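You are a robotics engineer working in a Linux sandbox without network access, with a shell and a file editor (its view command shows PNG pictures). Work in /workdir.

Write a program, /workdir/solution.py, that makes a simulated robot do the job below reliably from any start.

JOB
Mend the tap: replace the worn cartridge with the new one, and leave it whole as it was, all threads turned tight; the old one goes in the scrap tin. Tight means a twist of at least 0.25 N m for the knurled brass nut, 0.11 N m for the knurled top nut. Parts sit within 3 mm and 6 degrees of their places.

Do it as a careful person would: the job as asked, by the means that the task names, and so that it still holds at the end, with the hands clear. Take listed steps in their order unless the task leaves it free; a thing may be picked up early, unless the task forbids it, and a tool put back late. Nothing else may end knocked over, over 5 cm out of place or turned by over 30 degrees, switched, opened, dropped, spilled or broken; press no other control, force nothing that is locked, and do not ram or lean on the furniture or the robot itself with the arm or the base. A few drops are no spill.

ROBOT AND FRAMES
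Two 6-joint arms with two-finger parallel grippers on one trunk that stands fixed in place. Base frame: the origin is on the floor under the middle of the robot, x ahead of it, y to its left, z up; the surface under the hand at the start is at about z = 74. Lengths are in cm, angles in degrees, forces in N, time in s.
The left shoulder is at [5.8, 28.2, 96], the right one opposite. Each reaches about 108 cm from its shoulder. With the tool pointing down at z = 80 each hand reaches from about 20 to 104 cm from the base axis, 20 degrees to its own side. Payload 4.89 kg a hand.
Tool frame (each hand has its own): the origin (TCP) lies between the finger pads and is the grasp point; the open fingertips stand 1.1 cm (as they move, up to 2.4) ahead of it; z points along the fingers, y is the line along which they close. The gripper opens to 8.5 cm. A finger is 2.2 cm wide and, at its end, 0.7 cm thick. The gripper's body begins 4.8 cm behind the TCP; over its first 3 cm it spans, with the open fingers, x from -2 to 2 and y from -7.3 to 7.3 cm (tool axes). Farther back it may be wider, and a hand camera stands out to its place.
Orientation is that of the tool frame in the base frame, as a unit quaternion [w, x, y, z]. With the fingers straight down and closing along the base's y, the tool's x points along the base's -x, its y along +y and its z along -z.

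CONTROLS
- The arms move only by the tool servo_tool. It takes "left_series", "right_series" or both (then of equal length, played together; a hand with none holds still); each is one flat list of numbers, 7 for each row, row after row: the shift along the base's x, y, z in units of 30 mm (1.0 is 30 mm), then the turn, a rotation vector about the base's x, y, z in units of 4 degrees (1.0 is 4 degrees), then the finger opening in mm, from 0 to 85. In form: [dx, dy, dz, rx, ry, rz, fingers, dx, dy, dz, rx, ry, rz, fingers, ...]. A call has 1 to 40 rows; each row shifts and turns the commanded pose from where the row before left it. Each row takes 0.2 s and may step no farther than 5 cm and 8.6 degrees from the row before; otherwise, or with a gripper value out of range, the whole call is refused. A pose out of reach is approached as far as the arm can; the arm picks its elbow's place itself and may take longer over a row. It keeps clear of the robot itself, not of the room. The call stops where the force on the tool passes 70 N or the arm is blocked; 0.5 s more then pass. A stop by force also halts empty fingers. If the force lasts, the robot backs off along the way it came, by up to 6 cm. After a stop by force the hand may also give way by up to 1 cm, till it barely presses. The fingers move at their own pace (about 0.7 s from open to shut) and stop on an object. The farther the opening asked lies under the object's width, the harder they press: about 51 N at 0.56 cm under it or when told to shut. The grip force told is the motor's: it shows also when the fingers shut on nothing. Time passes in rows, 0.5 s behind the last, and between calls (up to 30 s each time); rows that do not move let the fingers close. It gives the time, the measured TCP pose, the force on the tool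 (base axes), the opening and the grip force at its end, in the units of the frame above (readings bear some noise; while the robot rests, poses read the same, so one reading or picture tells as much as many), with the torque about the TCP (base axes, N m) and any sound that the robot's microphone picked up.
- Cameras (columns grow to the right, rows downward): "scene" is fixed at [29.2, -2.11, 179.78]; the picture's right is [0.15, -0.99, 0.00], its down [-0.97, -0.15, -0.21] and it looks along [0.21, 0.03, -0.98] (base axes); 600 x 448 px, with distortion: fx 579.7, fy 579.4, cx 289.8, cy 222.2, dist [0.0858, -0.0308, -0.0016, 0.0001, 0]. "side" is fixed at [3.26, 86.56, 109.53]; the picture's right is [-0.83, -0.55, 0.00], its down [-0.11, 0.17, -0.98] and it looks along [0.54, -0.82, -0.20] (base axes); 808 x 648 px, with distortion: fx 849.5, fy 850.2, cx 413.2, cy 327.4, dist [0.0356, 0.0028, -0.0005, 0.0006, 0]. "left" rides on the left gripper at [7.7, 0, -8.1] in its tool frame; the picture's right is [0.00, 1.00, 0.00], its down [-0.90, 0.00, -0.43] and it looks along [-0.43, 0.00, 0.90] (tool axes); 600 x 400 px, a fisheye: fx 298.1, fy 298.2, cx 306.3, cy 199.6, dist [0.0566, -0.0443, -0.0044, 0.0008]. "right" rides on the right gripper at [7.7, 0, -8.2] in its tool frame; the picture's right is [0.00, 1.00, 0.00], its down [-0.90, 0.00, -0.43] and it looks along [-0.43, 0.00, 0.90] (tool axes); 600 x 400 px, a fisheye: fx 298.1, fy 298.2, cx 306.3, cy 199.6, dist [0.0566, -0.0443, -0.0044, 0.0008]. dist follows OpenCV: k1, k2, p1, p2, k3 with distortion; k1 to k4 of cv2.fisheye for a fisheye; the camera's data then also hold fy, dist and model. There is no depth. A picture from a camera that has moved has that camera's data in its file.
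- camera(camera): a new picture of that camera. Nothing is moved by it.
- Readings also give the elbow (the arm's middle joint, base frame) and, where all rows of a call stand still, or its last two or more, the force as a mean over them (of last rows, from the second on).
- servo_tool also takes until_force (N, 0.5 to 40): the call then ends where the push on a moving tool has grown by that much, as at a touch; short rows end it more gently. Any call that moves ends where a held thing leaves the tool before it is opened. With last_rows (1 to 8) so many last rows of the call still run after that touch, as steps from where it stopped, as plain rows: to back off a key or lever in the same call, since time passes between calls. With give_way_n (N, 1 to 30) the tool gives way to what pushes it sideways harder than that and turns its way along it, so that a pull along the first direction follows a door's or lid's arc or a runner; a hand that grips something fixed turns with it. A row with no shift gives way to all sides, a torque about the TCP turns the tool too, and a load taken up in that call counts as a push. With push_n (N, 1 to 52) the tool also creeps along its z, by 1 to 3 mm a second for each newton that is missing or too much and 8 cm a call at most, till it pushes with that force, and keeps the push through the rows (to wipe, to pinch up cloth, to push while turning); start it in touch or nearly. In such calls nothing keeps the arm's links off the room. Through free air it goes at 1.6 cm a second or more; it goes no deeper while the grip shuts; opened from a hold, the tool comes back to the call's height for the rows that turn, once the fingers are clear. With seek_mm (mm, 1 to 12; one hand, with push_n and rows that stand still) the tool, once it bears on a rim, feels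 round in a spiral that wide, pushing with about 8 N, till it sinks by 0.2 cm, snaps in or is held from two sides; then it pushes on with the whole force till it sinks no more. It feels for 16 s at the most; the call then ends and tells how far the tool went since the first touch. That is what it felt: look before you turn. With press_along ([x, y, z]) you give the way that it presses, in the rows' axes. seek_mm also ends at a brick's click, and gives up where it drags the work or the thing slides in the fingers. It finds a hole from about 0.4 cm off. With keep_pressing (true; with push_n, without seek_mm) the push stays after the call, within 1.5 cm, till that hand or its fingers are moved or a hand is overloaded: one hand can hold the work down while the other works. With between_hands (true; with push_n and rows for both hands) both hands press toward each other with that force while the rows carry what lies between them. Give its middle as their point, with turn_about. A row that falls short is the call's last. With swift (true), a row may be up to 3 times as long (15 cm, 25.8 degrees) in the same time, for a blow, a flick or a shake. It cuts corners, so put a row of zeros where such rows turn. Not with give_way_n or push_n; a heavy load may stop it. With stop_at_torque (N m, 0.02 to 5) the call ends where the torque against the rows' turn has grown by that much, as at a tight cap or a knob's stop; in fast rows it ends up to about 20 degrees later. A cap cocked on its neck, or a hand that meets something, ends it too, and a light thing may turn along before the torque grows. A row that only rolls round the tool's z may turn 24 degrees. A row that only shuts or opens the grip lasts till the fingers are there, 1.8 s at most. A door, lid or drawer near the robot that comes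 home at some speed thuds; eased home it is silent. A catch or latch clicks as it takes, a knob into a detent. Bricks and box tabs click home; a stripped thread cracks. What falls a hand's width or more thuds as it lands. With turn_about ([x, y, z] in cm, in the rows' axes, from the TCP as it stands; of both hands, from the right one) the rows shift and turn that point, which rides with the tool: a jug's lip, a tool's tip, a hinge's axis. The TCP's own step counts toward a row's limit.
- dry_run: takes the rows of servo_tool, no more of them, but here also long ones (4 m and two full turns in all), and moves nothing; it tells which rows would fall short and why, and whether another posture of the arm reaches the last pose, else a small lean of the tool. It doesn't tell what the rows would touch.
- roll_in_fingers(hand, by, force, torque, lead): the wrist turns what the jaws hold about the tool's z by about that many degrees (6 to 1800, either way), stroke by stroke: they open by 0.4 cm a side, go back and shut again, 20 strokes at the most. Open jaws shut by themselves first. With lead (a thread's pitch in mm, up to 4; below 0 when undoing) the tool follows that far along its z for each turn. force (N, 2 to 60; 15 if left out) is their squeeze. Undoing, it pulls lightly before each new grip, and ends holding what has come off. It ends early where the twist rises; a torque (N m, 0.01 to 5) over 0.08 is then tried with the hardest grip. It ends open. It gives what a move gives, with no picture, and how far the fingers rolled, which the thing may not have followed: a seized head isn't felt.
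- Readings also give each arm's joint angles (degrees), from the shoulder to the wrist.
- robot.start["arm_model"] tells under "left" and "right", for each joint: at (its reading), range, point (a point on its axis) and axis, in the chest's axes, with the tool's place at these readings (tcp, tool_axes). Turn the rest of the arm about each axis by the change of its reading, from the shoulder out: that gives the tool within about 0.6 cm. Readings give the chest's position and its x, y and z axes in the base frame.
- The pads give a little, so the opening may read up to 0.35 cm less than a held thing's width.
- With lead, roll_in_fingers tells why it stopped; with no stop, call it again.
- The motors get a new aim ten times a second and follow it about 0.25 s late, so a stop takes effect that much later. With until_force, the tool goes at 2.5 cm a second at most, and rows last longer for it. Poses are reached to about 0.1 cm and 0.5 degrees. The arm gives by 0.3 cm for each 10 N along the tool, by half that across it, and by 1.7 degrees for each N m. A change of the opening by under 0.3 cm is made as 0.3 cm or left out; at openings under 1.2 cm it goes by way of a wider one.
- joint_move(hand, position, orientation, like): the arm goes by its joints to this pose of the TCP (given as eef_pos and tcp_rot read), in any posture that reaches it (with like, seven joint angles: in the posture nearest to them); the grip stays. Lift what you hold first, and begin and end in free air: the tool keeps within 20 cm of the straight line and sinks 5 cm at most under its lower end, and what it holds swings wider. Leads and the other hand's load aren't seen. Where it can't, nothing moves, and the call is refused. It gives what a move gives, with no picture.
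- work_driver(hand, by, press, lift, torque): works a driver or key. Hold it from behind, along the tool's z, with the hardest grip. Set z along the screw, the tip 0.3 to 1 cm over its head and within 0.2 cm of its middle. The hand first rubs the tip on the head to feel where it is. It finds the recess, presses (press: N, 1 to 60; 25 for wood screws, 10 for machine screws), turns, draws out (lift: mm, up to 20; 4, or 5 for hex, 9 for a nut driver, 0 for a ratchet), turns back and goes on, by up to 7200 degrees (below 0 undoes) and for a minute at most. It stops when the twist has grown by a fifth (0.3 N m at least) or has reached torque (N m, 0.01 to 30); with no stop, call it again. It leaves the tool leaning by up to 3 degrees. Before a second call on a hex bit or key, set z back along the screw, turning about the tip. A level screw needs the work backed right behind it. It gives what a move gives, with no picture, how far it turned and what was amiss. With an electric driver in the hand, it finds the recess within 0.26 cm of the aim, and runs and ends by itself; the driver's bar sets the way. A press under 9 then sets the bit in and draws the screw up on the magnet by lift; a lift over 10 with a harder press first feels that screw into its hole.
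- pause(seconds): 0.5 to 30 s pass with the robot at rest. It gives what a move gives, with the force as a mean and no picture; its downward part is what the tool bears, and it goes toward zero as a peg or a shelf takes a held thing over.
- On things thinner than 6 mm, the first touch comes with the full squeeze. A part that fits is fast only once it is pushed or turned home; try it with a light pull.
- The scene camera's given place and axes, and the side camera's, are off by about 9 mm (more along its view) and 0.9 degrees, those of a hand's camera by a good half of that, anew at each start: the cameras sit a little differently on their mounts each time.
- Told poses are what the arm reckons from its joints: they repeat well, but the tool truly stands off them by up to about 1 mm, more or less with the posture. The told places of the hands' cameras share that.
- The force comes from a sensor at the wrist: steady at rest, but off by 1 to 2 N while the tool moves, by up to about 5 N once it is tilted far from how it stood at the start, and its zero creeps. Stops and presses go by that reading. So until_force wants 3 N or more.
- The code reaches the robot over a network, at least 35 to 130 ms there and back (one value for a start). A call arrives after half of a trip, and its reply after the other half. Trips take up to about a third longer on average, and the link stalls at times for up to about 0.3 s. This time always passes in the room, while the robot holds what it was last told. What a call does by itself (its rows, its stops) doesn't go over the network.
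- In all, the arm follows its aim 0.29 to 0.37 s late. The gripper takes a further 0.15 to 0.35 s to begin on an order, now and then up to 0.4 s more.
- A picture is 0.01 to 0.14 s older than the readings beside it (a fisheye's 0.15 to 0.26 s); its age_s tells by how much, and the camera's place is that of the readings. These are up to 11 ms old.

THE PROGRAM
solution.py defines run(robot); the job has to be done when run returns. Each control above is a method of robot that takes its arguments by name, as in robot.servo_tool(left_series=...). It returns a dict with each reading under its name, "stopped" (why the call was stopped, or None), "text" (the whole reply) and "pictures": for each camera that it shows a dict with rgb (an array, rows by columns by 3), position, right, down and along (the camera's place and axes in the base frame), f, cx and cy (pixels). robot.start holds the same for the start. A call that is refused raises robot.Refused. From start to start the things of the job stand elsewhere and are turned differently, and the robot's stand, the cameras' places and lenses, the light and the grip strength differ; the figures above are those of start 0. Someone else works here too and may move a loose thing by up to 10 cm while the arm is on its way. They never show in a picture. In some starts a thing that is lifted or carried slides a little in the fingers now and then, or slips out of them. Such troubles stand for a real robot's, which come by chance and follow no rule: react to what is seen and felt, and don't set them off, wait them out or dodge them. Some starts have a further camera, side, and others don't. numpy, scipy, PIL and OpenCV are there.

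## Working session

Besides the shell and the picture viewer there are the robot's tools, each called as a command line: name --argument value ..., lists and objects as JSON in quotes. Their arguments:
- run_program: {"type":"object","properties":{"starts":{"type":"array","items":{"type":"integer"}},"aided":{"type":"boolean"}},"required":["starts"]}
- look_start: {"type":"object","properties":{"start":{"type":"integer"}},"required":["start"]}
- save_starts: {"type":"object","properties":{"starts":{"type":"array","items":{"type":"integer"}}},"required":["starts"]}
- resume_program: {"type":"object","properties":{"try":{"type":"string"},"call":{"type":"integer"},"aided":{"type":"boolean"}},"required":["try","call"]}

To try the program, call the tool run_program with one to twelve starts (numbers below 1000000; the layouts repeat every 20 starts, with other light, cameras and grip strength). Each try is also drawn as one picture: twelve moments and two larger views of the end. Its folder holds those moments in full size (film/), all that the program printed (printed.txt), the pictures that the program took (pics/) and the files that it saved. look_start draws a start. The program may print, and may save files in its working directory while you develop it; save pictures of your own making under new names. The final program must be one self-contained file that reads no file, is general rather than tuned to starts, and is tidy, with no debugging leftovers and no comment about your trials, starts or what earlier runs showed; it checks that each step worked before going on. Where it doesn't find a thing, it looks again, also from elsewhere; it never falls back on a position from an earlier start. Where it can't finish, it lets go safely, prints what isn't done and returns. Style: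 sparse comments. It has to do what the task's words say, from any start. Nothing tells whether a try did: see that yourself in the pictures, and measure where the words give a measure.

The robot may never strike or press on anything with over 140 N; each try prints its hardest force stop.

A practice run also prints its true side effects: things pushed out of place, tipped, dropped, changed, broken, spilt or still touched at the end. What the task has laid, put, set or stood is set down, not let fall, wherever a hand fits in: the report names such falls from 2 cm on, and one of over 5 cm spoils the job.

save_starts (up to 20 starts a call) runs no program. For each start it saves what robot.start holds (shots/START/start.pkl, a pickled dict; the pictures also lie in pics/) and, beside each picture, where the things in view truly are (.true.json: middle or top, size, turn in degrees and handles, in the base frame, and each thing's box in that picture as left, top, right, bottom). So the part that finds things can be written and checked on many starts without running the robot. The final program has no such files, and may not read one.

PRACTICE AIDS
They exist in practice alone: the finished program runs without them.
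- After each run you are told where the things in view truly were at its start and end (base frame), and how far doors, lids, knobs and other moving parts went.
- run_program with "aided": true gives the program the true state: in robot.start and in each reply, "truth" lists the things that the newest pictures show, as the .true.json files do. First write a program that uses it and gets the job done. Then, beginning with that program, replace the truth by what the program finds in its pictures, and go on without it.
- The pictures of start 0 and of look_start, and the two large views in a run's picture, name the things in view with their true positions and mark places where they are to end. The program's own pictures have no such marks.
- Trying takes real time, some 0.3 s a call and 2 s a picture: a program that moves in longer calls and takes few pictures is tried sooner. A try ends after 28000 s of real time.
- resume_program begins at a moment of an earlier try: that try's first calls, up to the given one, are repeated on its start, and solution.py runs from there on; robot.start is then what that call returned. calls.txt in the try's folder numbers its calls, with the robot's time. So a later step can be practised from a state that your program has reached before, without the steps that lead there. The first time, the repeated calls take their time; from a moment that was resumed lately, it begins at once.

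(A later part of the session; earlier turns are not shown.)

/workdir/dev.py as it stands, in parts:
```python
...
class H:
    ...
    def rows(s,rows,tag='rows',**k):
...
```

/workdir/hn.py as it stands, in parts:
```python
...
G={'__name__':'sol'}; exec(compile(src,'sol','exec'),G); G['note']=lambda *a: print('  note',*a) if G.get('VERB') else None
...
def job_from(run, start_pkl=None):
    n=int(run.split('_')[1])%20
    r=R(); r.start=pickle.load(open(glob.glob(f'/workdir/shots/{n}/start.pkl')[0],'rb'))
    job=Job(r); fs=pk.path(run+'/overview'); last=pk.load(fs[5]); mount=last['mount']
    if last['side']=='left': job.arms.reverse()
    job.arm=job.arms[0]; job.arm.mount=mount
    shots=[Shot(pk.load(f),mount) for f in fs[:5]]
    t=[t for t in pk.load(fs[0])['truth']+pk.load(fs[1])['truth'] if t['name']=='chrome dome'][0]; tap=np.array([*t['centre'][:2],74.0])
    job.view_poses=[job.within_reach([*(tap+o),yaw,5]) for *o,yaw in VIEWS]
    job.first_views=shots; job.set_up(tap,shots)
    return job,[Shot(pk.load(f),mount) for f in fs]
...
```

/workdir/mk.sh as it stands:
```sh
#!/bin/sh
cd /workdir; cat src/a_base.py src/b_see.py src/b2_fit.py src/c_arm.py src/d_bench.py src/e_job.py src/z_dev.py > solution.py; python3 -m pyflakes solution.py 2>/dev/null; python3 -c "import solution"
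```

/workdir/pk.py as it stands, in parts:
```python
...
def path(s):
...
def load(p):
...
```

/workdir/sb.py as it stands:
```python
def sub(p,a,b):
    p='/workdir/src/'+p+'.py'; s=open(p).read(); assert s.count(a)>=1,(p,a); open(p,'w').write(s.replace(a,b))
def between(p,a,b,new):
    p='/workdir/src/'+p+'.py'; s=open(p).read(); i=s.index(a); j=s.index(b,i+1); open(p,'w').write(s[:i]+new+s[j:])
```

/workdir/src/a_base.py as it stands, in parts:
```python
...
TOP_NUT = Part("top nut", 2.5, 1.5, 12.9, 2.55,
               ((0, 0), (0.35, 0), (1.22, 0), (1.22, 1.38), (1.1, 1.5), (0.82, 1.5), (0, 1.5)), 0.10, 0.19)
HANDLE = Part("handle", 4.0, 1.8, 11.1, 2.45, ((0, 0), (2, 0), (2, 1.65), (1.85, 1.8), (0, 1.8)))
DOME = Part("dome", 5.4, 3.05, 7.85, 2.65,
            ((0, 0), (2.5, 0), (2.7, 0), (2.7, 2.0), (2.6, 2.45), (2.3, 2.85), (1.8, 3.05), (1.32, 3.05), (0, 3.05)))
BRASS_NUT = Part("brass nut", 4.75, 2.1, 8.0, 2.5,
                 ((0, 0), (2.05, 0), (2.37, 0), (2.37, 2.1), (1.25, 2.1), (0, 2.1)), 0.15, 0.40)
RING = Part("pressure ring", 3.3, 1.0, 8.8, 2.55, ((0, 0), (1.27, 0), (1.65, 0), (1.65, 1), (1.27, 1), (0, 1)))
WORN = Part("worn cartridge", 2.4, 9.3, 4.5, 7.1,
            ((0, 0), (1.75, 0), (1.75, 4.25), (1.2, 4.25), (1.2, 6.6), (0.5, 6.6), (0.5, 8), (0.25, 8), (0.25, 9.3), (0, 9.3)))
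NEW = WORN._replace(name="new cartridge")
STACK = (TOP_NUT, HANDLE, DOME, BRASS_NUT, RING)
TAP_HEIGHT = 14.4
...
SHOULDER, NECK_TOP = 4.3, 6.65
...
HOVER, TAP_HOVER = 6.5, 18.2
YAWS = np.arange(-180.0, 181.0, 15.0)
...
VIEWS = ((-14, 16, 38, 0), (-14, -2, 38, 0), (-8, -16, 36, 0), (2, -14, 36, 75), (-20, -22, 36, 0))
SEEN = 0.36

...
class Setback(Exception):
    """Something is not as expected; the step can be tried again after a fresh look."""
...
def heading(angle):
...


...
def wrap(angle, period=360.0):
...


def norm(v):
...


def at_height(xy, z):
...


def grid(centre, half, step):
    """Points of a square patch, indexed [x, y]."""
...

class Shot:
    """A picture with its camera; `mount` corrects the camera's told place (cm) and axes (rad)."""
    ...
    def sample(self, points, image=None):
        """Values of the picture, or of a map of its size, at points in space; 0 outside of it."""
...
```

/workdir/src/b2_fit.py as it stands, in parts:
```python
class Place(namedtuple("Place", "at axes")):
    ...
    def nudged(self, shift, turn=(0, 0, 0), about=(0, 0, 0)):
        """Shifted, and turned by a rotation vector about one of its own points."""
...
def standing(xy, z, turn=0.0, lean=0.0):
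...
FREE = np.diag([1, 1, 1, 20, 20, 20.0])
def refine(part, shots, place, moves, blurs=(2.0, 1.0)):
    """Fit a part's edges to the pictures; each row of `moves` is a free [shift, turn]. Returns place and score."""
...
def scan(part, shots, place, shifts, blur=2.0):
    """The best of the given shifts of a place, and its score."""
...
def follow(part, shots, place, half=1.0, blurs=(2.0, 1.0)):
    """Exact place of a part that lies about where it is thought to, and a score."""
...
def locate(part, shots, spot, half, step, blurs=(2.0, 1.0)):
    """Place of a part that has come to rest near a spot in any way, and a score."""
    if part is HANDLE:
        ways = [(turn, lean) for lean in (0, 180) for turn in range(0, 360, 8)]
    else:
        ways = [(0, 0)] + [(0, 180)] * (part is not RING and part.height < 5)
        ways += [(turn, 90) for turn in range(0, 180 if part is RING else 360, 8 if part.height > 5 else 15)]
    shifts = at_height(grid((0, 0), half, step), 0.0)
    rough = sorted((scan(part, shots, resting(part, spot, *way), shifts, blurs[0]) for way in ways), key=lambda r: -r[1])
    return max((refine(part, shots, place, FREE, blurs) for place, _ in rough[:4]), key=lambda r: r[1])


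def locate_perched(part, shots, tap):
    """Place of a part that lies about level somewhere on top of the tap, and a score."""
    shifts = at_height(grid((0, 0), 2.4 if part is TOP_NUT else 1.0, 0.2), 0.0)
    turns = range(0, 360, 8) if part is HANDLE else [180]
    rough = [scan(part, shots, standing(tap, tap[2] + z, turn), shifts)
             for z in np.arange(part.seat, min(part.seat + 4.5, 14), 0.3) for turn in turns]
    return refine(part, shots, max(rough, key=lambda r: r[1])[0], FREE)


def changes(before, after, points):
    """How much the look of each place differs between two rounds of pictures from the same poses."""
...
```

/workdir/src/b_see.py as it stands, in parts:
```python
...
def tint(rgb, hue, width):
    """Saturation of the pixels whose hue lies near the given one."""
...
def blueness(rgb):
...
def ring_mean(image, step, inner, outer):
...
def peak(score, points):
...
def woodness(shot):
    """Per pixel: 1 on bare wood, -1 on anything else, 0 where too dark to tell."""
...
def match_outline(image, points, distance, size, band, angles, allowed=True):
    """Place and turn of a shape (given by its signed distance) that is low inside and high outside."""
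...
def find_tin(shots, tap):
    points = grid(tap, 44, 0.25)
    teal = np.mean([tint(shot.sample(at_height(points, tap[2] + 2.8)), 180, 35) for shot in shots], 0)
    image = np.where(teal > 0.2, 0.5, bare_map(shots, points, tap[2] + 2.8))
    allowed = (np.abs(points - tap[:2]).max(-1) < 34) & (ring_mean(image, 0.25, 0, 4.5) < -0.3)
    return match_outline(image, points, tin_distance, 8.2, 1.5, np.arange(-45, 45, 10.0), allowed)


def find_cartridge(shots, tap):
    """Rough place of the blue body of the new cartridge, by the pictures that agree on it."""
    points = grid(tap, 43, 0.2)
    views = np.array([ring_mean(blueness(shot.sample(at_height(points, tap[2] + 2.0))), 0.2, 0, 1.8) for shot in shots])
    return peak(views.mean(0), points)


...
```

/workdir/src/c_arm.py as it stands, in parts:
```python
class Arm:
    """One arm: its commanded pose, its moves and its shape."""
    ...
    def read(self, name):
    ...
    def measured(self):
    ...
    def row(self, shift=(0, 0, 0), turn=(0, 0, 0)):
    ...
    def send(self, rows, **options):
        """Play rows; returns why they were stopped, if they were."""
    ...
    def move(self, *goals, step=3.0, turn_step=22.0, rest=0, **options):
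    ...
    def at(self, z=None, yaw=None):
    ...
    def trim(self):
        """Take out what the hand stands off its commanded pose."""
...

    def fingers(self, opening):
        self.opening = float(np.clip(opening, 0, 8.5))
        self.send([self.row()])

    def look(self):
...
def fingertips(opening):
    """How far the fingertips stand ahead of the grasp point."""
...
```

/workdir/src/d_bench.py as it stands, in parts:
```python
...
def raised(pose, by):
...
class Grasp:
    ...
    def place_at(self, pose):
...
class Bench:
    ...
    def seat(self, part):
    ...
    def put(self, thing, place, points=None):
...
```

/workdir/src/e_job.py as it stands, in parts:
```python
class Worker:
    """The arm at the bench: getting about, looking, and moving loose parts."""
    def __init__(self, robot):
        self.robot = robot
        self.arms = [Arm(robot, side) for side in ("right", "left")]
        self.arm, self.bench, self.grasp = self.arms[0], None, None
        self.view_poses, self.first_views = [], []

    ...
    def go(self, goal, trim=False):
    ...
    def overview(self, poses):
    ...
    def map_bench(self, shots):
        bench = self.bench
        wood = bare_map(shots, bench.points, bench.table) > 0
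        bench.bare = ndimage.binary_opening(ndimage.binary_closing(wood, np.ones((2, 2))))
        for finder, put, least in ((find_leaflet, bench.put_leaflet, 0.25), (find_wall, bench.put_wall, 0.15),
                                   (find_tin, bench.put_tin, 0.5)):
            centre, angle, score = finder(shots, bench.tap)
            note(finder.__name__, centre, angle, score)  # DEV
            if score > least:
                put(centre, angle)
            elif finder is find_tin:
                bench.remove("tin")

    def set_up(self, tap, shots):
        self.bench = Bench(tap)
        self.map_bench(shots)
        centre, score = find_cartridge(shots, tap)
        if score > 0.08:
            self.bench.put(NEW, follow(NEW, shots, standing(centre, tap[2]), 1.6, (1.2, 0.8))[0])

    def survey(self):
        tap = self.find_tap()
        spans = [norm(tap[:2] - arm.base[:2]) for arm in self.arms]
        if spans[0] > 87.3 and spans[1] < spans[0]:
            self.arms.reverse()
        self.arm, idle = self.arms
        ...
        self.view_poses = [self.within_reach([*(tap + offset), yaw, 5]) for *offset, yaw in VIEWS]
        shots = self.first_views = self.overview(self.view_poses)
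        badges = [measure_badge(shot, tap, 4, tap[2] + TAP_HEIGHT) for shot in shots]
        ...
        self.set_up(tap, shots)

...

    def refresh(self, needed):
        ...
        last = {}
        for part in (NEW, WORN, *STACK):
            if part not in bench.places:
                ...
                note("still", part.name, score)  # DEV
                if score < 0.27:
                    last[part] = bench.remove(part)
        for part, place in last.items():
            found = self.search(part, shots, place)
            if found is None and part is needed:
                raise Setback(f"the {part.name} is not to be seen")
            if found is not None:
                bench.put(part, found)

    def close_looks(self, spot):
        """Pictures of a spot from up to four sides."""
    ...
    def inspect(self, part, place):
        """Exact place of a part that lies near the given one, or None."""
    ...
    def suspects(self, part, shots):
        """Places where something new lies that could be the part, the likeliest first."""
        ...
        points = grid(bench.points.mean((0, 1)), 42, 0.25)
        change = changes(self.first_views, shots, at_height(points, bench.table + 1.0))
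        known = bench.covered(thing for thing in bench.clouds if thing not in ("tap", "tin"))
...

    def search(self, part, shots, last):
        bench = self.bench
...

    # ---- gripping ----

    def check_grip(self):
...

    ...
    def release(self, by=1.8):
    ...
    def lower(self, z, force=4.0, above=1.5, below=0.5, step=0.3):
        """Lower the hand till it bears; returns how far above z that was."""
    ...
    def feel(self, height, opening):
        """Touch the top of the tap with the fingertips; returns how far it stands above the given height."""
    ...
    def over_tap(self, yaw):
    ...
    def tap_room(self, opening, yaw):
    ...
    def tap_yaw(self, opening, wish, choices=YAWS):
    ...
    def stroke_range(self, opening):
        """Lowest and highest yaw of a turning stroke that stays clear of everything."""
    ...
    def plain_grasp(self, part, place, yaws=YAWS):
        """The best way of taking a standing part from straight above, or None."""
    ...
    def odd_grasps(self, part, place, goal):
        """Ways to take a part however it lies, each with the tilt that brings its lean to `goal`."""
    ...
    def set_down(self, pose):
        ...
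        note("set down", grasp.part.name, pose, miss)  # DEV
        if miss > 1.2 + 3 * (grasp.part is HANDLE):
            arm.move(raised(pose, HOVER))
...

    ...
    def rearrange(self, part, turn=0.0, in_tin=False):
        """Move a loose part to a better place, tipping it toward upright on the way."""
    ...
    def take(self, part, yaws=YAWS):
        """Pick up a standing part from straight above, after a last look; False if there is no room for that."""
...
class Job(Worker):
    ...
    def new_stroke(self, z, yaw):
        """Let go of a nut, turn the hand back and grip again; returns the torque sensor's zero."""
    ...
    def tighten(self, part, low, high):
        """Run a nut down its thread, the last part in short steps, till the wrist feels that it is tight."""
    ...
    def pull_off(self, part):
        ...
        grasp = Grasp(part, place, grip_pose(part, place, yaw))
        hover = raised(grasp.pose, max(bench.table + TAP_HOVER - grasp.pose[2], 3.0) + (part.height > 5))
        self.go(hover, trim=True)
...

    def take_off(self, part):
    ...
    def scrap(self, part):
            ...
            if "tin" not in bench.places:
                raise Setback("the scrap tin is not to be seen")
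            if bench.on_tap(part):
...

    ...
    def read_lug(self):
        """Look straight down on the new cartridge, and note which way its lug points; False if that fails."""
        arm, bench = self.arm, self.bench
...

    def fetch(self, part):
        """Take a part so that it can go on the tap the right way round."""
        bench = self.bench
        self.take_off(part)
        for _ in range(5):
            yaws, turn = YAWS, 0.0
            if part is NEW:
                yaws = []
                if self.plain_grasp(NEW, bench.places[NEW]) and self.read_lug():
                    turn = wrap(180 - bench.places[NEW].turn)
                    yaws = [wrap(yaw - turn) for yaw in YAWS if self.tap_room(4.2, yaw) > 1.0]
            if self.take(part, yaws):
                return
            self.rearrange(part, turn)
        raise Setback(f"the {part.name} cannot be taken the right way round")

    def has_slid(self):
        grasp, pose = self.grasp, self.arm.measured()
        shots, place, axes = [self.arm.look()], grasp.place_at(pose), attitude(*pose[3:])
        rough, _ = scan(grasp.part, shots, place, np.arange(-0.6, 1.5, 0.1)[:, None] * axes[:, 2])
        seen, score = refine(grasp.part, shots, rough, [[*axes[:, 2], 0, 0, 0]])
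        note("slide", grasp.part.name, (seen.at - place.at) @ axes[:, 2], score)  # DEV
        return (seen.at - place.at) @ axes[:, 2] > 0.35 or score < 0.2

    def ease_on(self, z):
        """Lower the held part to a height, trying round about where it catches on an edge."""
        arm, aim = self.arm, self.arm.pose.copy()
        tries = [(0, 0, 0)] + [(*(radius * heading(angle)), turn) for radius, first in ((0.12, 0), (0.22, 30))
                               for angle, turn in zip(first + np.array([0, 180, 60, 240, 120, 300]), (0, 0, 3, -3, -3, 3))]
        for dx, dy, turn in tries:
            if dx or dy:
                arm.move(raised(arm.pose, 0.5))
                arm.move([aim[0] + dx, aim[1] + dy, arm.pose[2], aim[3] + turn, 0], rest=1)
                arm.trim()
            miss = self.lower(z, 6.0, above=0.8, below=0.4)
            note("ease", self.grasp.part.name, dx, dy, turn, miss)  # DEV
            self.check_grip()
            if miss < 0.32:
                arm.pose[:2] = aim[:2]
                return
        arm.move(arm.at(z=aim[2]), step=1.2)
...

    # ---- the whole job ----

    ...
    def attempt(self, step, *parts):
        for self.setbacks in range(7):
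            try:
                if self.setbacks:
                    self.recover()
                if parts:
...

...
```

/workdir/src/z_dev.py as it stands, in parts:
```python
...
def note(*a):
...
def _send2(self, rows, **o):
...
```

View /workdir/v/m.png

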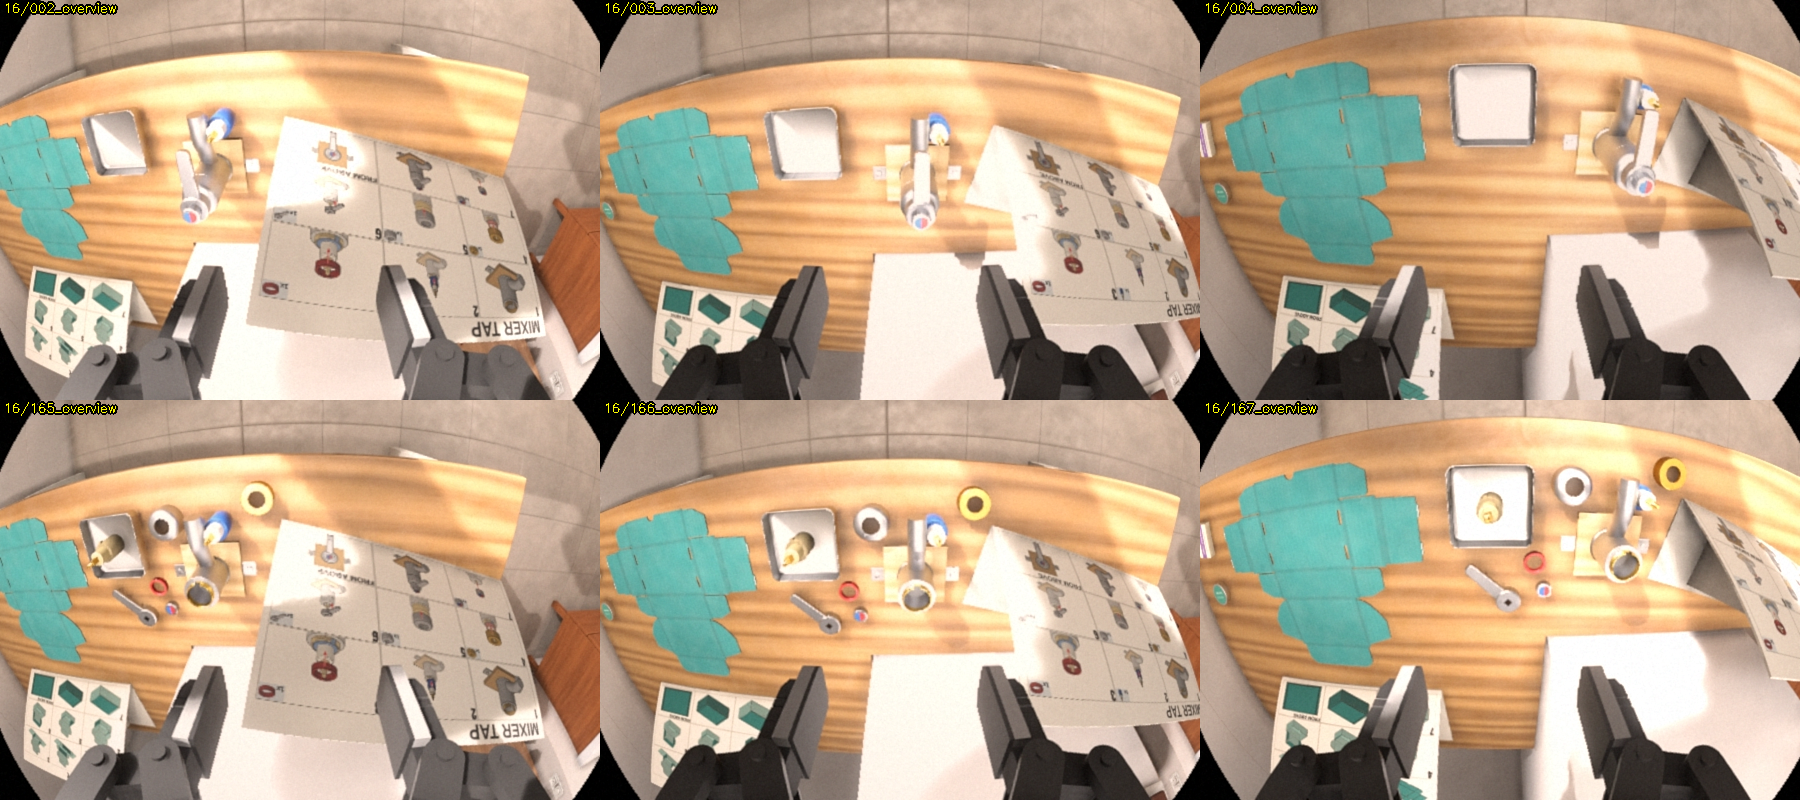

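```bash
cd /workdir && cat > t_tin.py <<'E'
from hn import *
import os
def variants(shots,tap):
    points = grid(tap, 44, 0.25); P3=at_height(points, tap[2] + 2.8)
    teal = np.mean([tint(shot.sample(P3), 180, 35) for shot in shots], 0)
    maps=np.array([s.sample(P3,woodness(s)) for s in shots]); out={}
    for name,im in (('max',np.where(maps.max(0) > 0, maps.max(0), maps.min(0))),('mean',maps.mean(0)),('med',np.median(maps,0))):
        image = np.where(teal > 0.2, 0.5, im)
        allowed = (np.abs(points - tap[:2]).max(-1) < 34)&(ring_mean(maps.min(0),0.25,0,4.5)<-0.4)
        c,a,s=match_outline(image, points, tin_distance, 8.2, 1.5, np.arange(-45, 45, 10.0), allowed)
        c2,a2,s2=match_outline(image, points, tin_distance, 8.2, 1.5, np.arange(-45, 45, 10.0), allowed&(norm(points-c)>6))
        out[name]=(c,s,s2)
    return out
for d in sorted(glob.glob('runs/01[678]_start*')):
    r=d[5:].replace('start',''); fs=[f for f in pk.path(r+'/overview') if f.endswith('overview.pk')]
    Ps=[pk.load(f) for f in fs[-3:]]; F=[pk.load(f) for f in fs[:5]]; mount=Ps[0]['mount']
    T={t['name']:t for P in F for t in P['truth'] if 'centre' in t}; tap=np.array([*T['chrome dome']['centre'][:2],74.]); tin=np.array(T['scrap tin']['centre'][:2])
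    o=variants([Shot(P,mount) for P in Ps],tap)
    shots=[Shot(P,mount) for P in F]; points = grid(tap, 43, 0.2)
    views = np.array([ring_mean(blueness(shot.sample(at_height(points, tap[2] + 2.0))), 0.2, 0, 1.8) for shot in shots]); views.sort(0)
    sc=np.sqrt(np.maximum(views[-2]*views[-3:].mean(0),0)); c,s=peak(sc,points); s2=sc[norm(points-c)>6].max()
    print(r.ljust(7),' | '.join('%s %.2f %.2f/%.2f'%(k,norm(v[0]-tin),v[1],v[2]) for k,v in o.items()),'| new %.2f %.2f/%.2f'%(norm(c-T['new cartridge']['centre'][:2]),s,s2))
E
python3 t_tin.py
```

```text
016_4   max 0.18 0.87/0.51 | mean 0.18 0.79/0.32 | med 0.18 0.83/0.46 | new 0.30 0.43/0.11
016_8   max 0.25 0.95/0.44 | mean 0.25 0.93/0.37 | med 0.25 0.95/0.45 | new 0.14 0.34/0.07
017_0   max 0.00 0.96/0.46 | mean 0.00 0.93/0.35 | med 0.00 0.97/0.41 | new 0.22 0.35/0.12
017_12  max 0.00 0.93/0.44 | mean 0.00 0.80/0.39 | med 0.00 0.85/0.46 | new 0.14 0.49/0.04
017_13  max 0.00 0.95/0.43 | mean 0.00 0.97/0.35 | med 0.00 0.99/0.45 | new 0.14 0.40/0.03
017_2   max 0.00 0.93/0.43 | mean 0.00 0.95/0.36 | med 0.00 0.98/0.45 | new 0.73 0.45/0.08
017_5   max 0.00 0.95/0.47 | mean 0.00 0.96/0.35 | med 0.00 0.99/0.41 | new 0.61 0.41/0.09
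017_9   max 0.00 0.93/0.45 | mean 0.00 0.92/0.39 | med 0.00 0.95/0.44 | new 0.71 0.44/0.11
018_1   max 0.00 0.94/0.51 | mean 0.00 0.91/0.35 | med 0.00 0.95/0.43 | new 0.72 0.45/0.12
018_12  max 0.25 0.90/0.44 | mean 0.00 0.79/0.39 | med 0.25 0.85/0.46 | new 0.14 0.50/0.04
018_13  max 0.25 0.95/0.47 | mean 0.00 0.95/0.34 | med 0.00 0.98/0.50 | new 0.14 0.39/0.03
018_14  max 0.00 0.93/0.45 | mean 0.00 0.95/0.37 | med 0.00 0.98/0.45 | new 0.41 0.37/0.02
018_15  max 0.25 0.95/0.50 | mean 0.25 0.94/0.36 | med 0.00 0.96/0.47 | new 0.32 0.56/0.12
018_16  max 0.00 0.87/0.47 | mean 0.00 0.92/0.36 | med 0.00 0.96/0.42 | new 0.50 0.12/0.00
018_2   max 0.00 0.93/0.42 | mean 0.00 0.94/0.36 | med 0.00 0.98/0.44 | new 0.98 0.45/0.08
018_4   max 0.18 0.84/0.46 | mean 0.18 0.77/0.33 | med 0.18 0.82/0.46 | new 0.36 0.43/0.11
```

```bash
cd /workdir && python3 - <<'E'
from sb import *
between('b_see',"    image = np.where(teal > 0.2","    return match_outline(image, points, tin_distance","""    wood = np.array([shot.sample(at_height(points, tap[2] + 2.8), woodness(shot)) for shot in shots])
    image = np.where(teal > 0.2, 0.5, wood.mean(0))
    allowed = (np.abs(points - tap[:2]).max(-1) < 34) & (ring_mean(wood.min(0), 0.25, 0, 4.5) < -0.4)
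""")
sub('b_see',"    return peak(views.mean(0), points)","    views.sort(0)\n    return peak(views[-2] * views[-3:].mean(0), points)[0]")
sub('e_job',"(find_tin, bench.put_tin, 0.5)","(find_tin, bench.put_tin, 0.55)")
between('e_job',"        centre, score = find_cartridge(shots, tap)","    def survey(self):","""        place, score = follow(NEW, shots, standing(find_cartridge(shots, tap), tap[2]), 1.6, (1.2, 0.8))
        note("cartridge", place.at, score)  # DEV
        if score > GLIMPSED:
            self.bench.put(NEW, place)

""")
sub('a_base',"SEEN = 0.36","SEEN, GLIMPSED = 0.36, 0.27")
sub('e_job',"if score < 0.27:","if score < GLIMPSED:")
sub('e_job',"self.view_poses, self.first_views = [], []","self.view_poses, self.old_views = [], []")
sub('e_job',"shots = self.first_views = self.overview(self.view_poses)","shots = self.old_views = self.overview(self.view_poses)")
sub('e_job',"changes(self.first_views,","changes(self.old_views,")
sub('e_job',"""            found = self.search(part, shots, place)
            if found is None and part is needed:
                raise Setback(f"the {part.name} is not to be seen")
            if found is not None:
                bench.put(part, found)
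""","""            found = self.search(part, shots, place, place is None and part is needed)
            if found is not None:
                bench.put(part, found)
            elif part is needed:
                raise Setback(f"the {part.name} is not to be seen")
        if all(part in bench.places for part in last):
            self.old_views[:len(shots)] = shots
""")
between('e_job',"    def search(self, part, shots, last):","    # ---- gripping","""    def search(self, part, shots, last, dropped):
        \"\"\"Find a part on the bench or, if it was dropped, on the tap; adds further views to `shots` if needed.\"\"\"
        bench = self.bench
        for views in (3, len(VIEWS)):
            shots += self.overview(self.view_poses[len(shots):views])
            candidates = self.suspects(part, shots) + [last] * (last is not None)
            if part is NEW:
                candidates.append(standing(find_cartridge(shots, bench.tap), bench.table))
            for rough in candidates:
                place = self.inspect(part, rough)
                if place is not None:
                    return place
            if dropped and views == 3:
                close = self.close_looks(bench.tap + [0, 0, max(part.seat, 9) + 2.5])
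                place, score = locate_perched(part, close, bench.tap) if close else (None, 0)
                note("perched", part.name, place and (place.at, place.lean, place.turn), score)  # DEV
                if score > SEEN:
                    return place
        return None

""")
sub('b2_fit',"""    turns = range(0, 360, 8) if part is HANDLE else [180]
""","""    turns = range(0, 360, 8) if part is HANDLE else [180]
    if part in CARTRIDGES:
        part = part._replace(profile=((0, 4.2), (1.75, 4.2), *part.profile[2:]))
""")
sub('a_base',"STACK = (TOP_NUT, HANDLE, DOME, BRASS_NUT, RING)","STACK, CARTRIDGES = (TOP_NUT, HANDLE, DOME, BRASS_NUT, RING), (NEW, WORN)")
sub('b2_fit',"(part is not RING and part.height < 5)","(part not in (RING, *CARTRIDGES))")
sub('b2_fit',"8 if part.height > 5 else 15","8 if part in CARTRIDGES else 15")
sub('e_job',"+ (part.height > 5))","+ (part in CARTRIDGES))")
sub('e_job',"for part in (NEW, WORN, *STACK):","for part in CARTRIDGES + STACK:")
sub('e_job',"if miss > 1.2 + 3 * (grasp.part is HANDLE):","if miss > (4.2 if grasp.part is HANDLE else 2.1):")
# fetch / slide / ease / press
between('e_job',"    def fetch(self, part):","    # ---- the whole job",'''    def fetch(self, part):
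        """Take a part so that it can go on the tap the way round that it belongs."""
        bench = self.bench
        self.take_off(part)
        at_tap = np.array([yaw for yaw in YAWS if self.tap_room(part.width + 1.8, yaw) > 1.0])
        for _ in range(5):
            known = part is not NEW or (self.plain_grasp(NEW, bench.places[NEW]) and self.read_lug())
            turn = wrap(180 - bench.places[part].turn)
            if known and not part.pitch and self.take(part, wrap(at_tap - turn)):
                return
            if part is not NEW and self.take(part):
                return
            self.rearrange(part, turn * (part is NEW))
        raise Setback(f"the {part.name} cannot be taken the right way round")

    def slide(self):
        """How far the held part has slid down in the fingers."""
        grasp, pose = self.grasp, self.arm.measured()
        shots, place = [self.arm.look()], grasp.place_at(pose)
        rough, _ = scan(grasp.part, shots, place, at_height(np.zeros((23, 2)), np.linspace(-1.8, 0.4, 23)))
        drop = place.at[2] - refine(grasp.part, shots, rough, FREE[[2]])[0].at[2]
        note("slide", grasp.part.name, drop, refine(grasp.part, shots, rough, FREE[[2]])[1])  # DEV
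        return drop if drop > 0.25 else 0.0

    def ease_on(self, z):
        """Lower the held part to a height, trying round about where it catches on an edge."""
        arm, aim = self.arm, self.arm.pose.copy()
        slack = 0.32 + 1.3 * self.slide()
        tries = [(0, 0, 0)] + [(*(radius * heading(angle)), turn) for radius, first in ((0.12, 0), (0.22, 30))
                               for angle, turn in zip(first + np.array([0, 180, 60, 240, 120, 300]), (0, 0, 3, -3, -3, 3))]
        for dx, dy, turn in tries:
            if dx or dy:
                arm.move(raised(arm.pose, 0.5))
                arm.move([aim[0] + dx, aim[1] + dy, arm.pose[2], aim[3] + turn, 0], rest=1)
                arm.trim()
            miss = self.lower(z, 6.0, above=0.5 + slack, below=0.4)
            note("ease", self.grasp.part.name, dx, dy, turn, miss)  # DEV
            self.check_grip()
            if miss < slack:
                arm.pose[:2] = aim[:2]
                return
        arm.move(arm.at(z=aim[2]), step=1.2)
        raise Setback(f"the {self.grasp.part.name} does not go on")

    def press_home(self, part, face, opening):
        """Push a part down with the fingertips on one of its faces; returns how far it still stands proud."""
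        arm, z = self.arm, self.bench.table + part.seat + face + fingertips(opening)
        self.release(1.0)
        arm.move(arm.at(z=z + 3.5))
        arm.fingers(opening)
        arm.trim()
        for force in (32, 48):
            self.lower(z, above=2.5, below=0.3)
            arm.push(force)
            note("pushed", part.name, arm.pose[2] - z, arm.force)  # DEV
            arm.move(raised(arm.pose, 1.2))
            arm.trim()
            proud = self.feel(part.seat + face, opening)
            note("proud", part.name, proud)  # DEV
            if proud < 0.15:
                break
        return proud

    def put_on(self, part):
        arm, bench = self.arm, self.bench
        self.fetch(part)
        yaw = wrap(arm.pose[3] + 180 - self.grasp.place_at(arm.pose).turn)
        if part.pitch:
            low, yaw = self.stroke_range(self.grasp.opening)
        elif part in (DOME, RING) and self.tap_room(self.grasp.opening, yaw) < 0.9:
            yaw = self.tap_yaw(self.grasp.opening, arm.pose[3])
        self.go(raised(self.over_tap(yaw), part is NEW), trim=True)
        home = bench.table + part.seat + part.hold
        self.ease_on(home + (3.2 if part is NEW else 3 * part.pitch))
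        bench.put(part, bench.seat(part))
        if part is NEW:
            self.lower(home, 15, below=0.2)
            proud = self.press_home(part, NECK_TOP, 1.6)
        elif part is DOME:
            proud = self.press_home(part, part.height, 2.9)
        elif part.pitch:
            if arm.pose[2] > home + 3 * part.pitch + 0.2:
                self.new_stroke(home + 3 * part.pitch, yaw)
            self.tighten(part, low, yaw)
            self.release()
            arm.move(raised(arm.pose, 3))
            opening = 0.0 if part is TOP_NUT else 2.9
            arm.fingers(opening)
            proud = self.feel(part.seat + part.height, opening)
        else:
            proud = 0.0
            self.release()
        note("fitted", part.name, proud)  # DEV
        arm.move(arm.at(z=bench.table + TAP_HOVER))
        self.snap("after", part)  # DEV
        if proud > 0.25:
            bench.put(part, bench.seat(part).nudged((0, 0, proud)))
            raise Setback(f"the {part.name} does not sit home")

''')
sub('e_job',"""        for self.setbacks in range(7):
            try:
                if self.setbacks:
""","""        for again in range(7):
            try:
                if again:
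""")
sub('c_arm',"    def fingers(self, opening):",'''    def push(self, force):
        self.send([self.row()] * 12, push_n=force)
        self.pose[2] = self.read("eef_pos")[2]

    def fingers(self, opening):''')
E
cat >> src/z_dev.py <<'E'
STRESS = 0.0; STRESS_MAX = 4; STRESS_SEED = 1; STRESS_PARTS = None
_init = Worker.__init__
def _init2(self, robot):
    _init(self, robot); _S['job'] = self; _S['rng'] = np.random.default_rng([STRESS_SEED, int(robot.start['pictures']['scene']['rgb'].sum())]); _S['drops'] = 0
Worker.__init__ = _init2
def _send3(self, rows, **o):
    job = _S['job']; g = job.grasp
    if STRESS and g and not o and g.part not in job.bench.places and _S['drops'] < STRESS_MAX and len(rows) > 3 and (not STRESS_PARTS or g.part in STRESS_PARTS):
        hits = np.flatnonzero(_S['rng'].random(len(rows) - 2) < STRESS)
        if len(hits):
            k = hits[0]; _S['drops'] += 1; rows = [list(r) for r in rows[:k + 3]]
            for r in rows[k:]: r[6] = 10 * (g.width + 0.5)
            _send2(self, rows); self.pose = self.measured(); note('INJECT', g.part.name, self.pose - [*job.bench.tap, 0, 0])
            raise Setback('it slipped out of the fingers')
    return _send2(self, rows, **o)
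Arm.send = _send3
E
sed -i 's/^STRESS = 0.0;/STRESS = 0.018;/' src/z_dev.py; ./mk.sh; cat > t_x.py <<'E'
from hn import *
G['VERB']=1
job,sh=job_from('018_16'); b=job.bench
print([round(follow(NEW,sh[k:k+3],b.places[NEW],0.4,(1.0,))[1],2) for k in (0,5)])
g=job.plain_grasp(NEW,b.places[NEW]); print(g and g.pose); t=time.time(); o=job.odd_grasps(NEW,b.places[NEW],0); print([(x.pose,f) for x,f in o[:3]],time.time()-t)
E
python3 t_x.py | grep -v find_
```

```text
  note cartridge [69.69  5.57 74.  ] 0.3284737655513893
[np.float64(0.35), np.float64(0.34)]
None
[(array([ 69.69,   5.99,  81.23, -90.  ,  15.  ]), np.float64(15.0)), (array([ 69.69,   5.99,  81.23,  90.  , -15.  ]), np.float64(-15.0))] 0.1143484115600586
```

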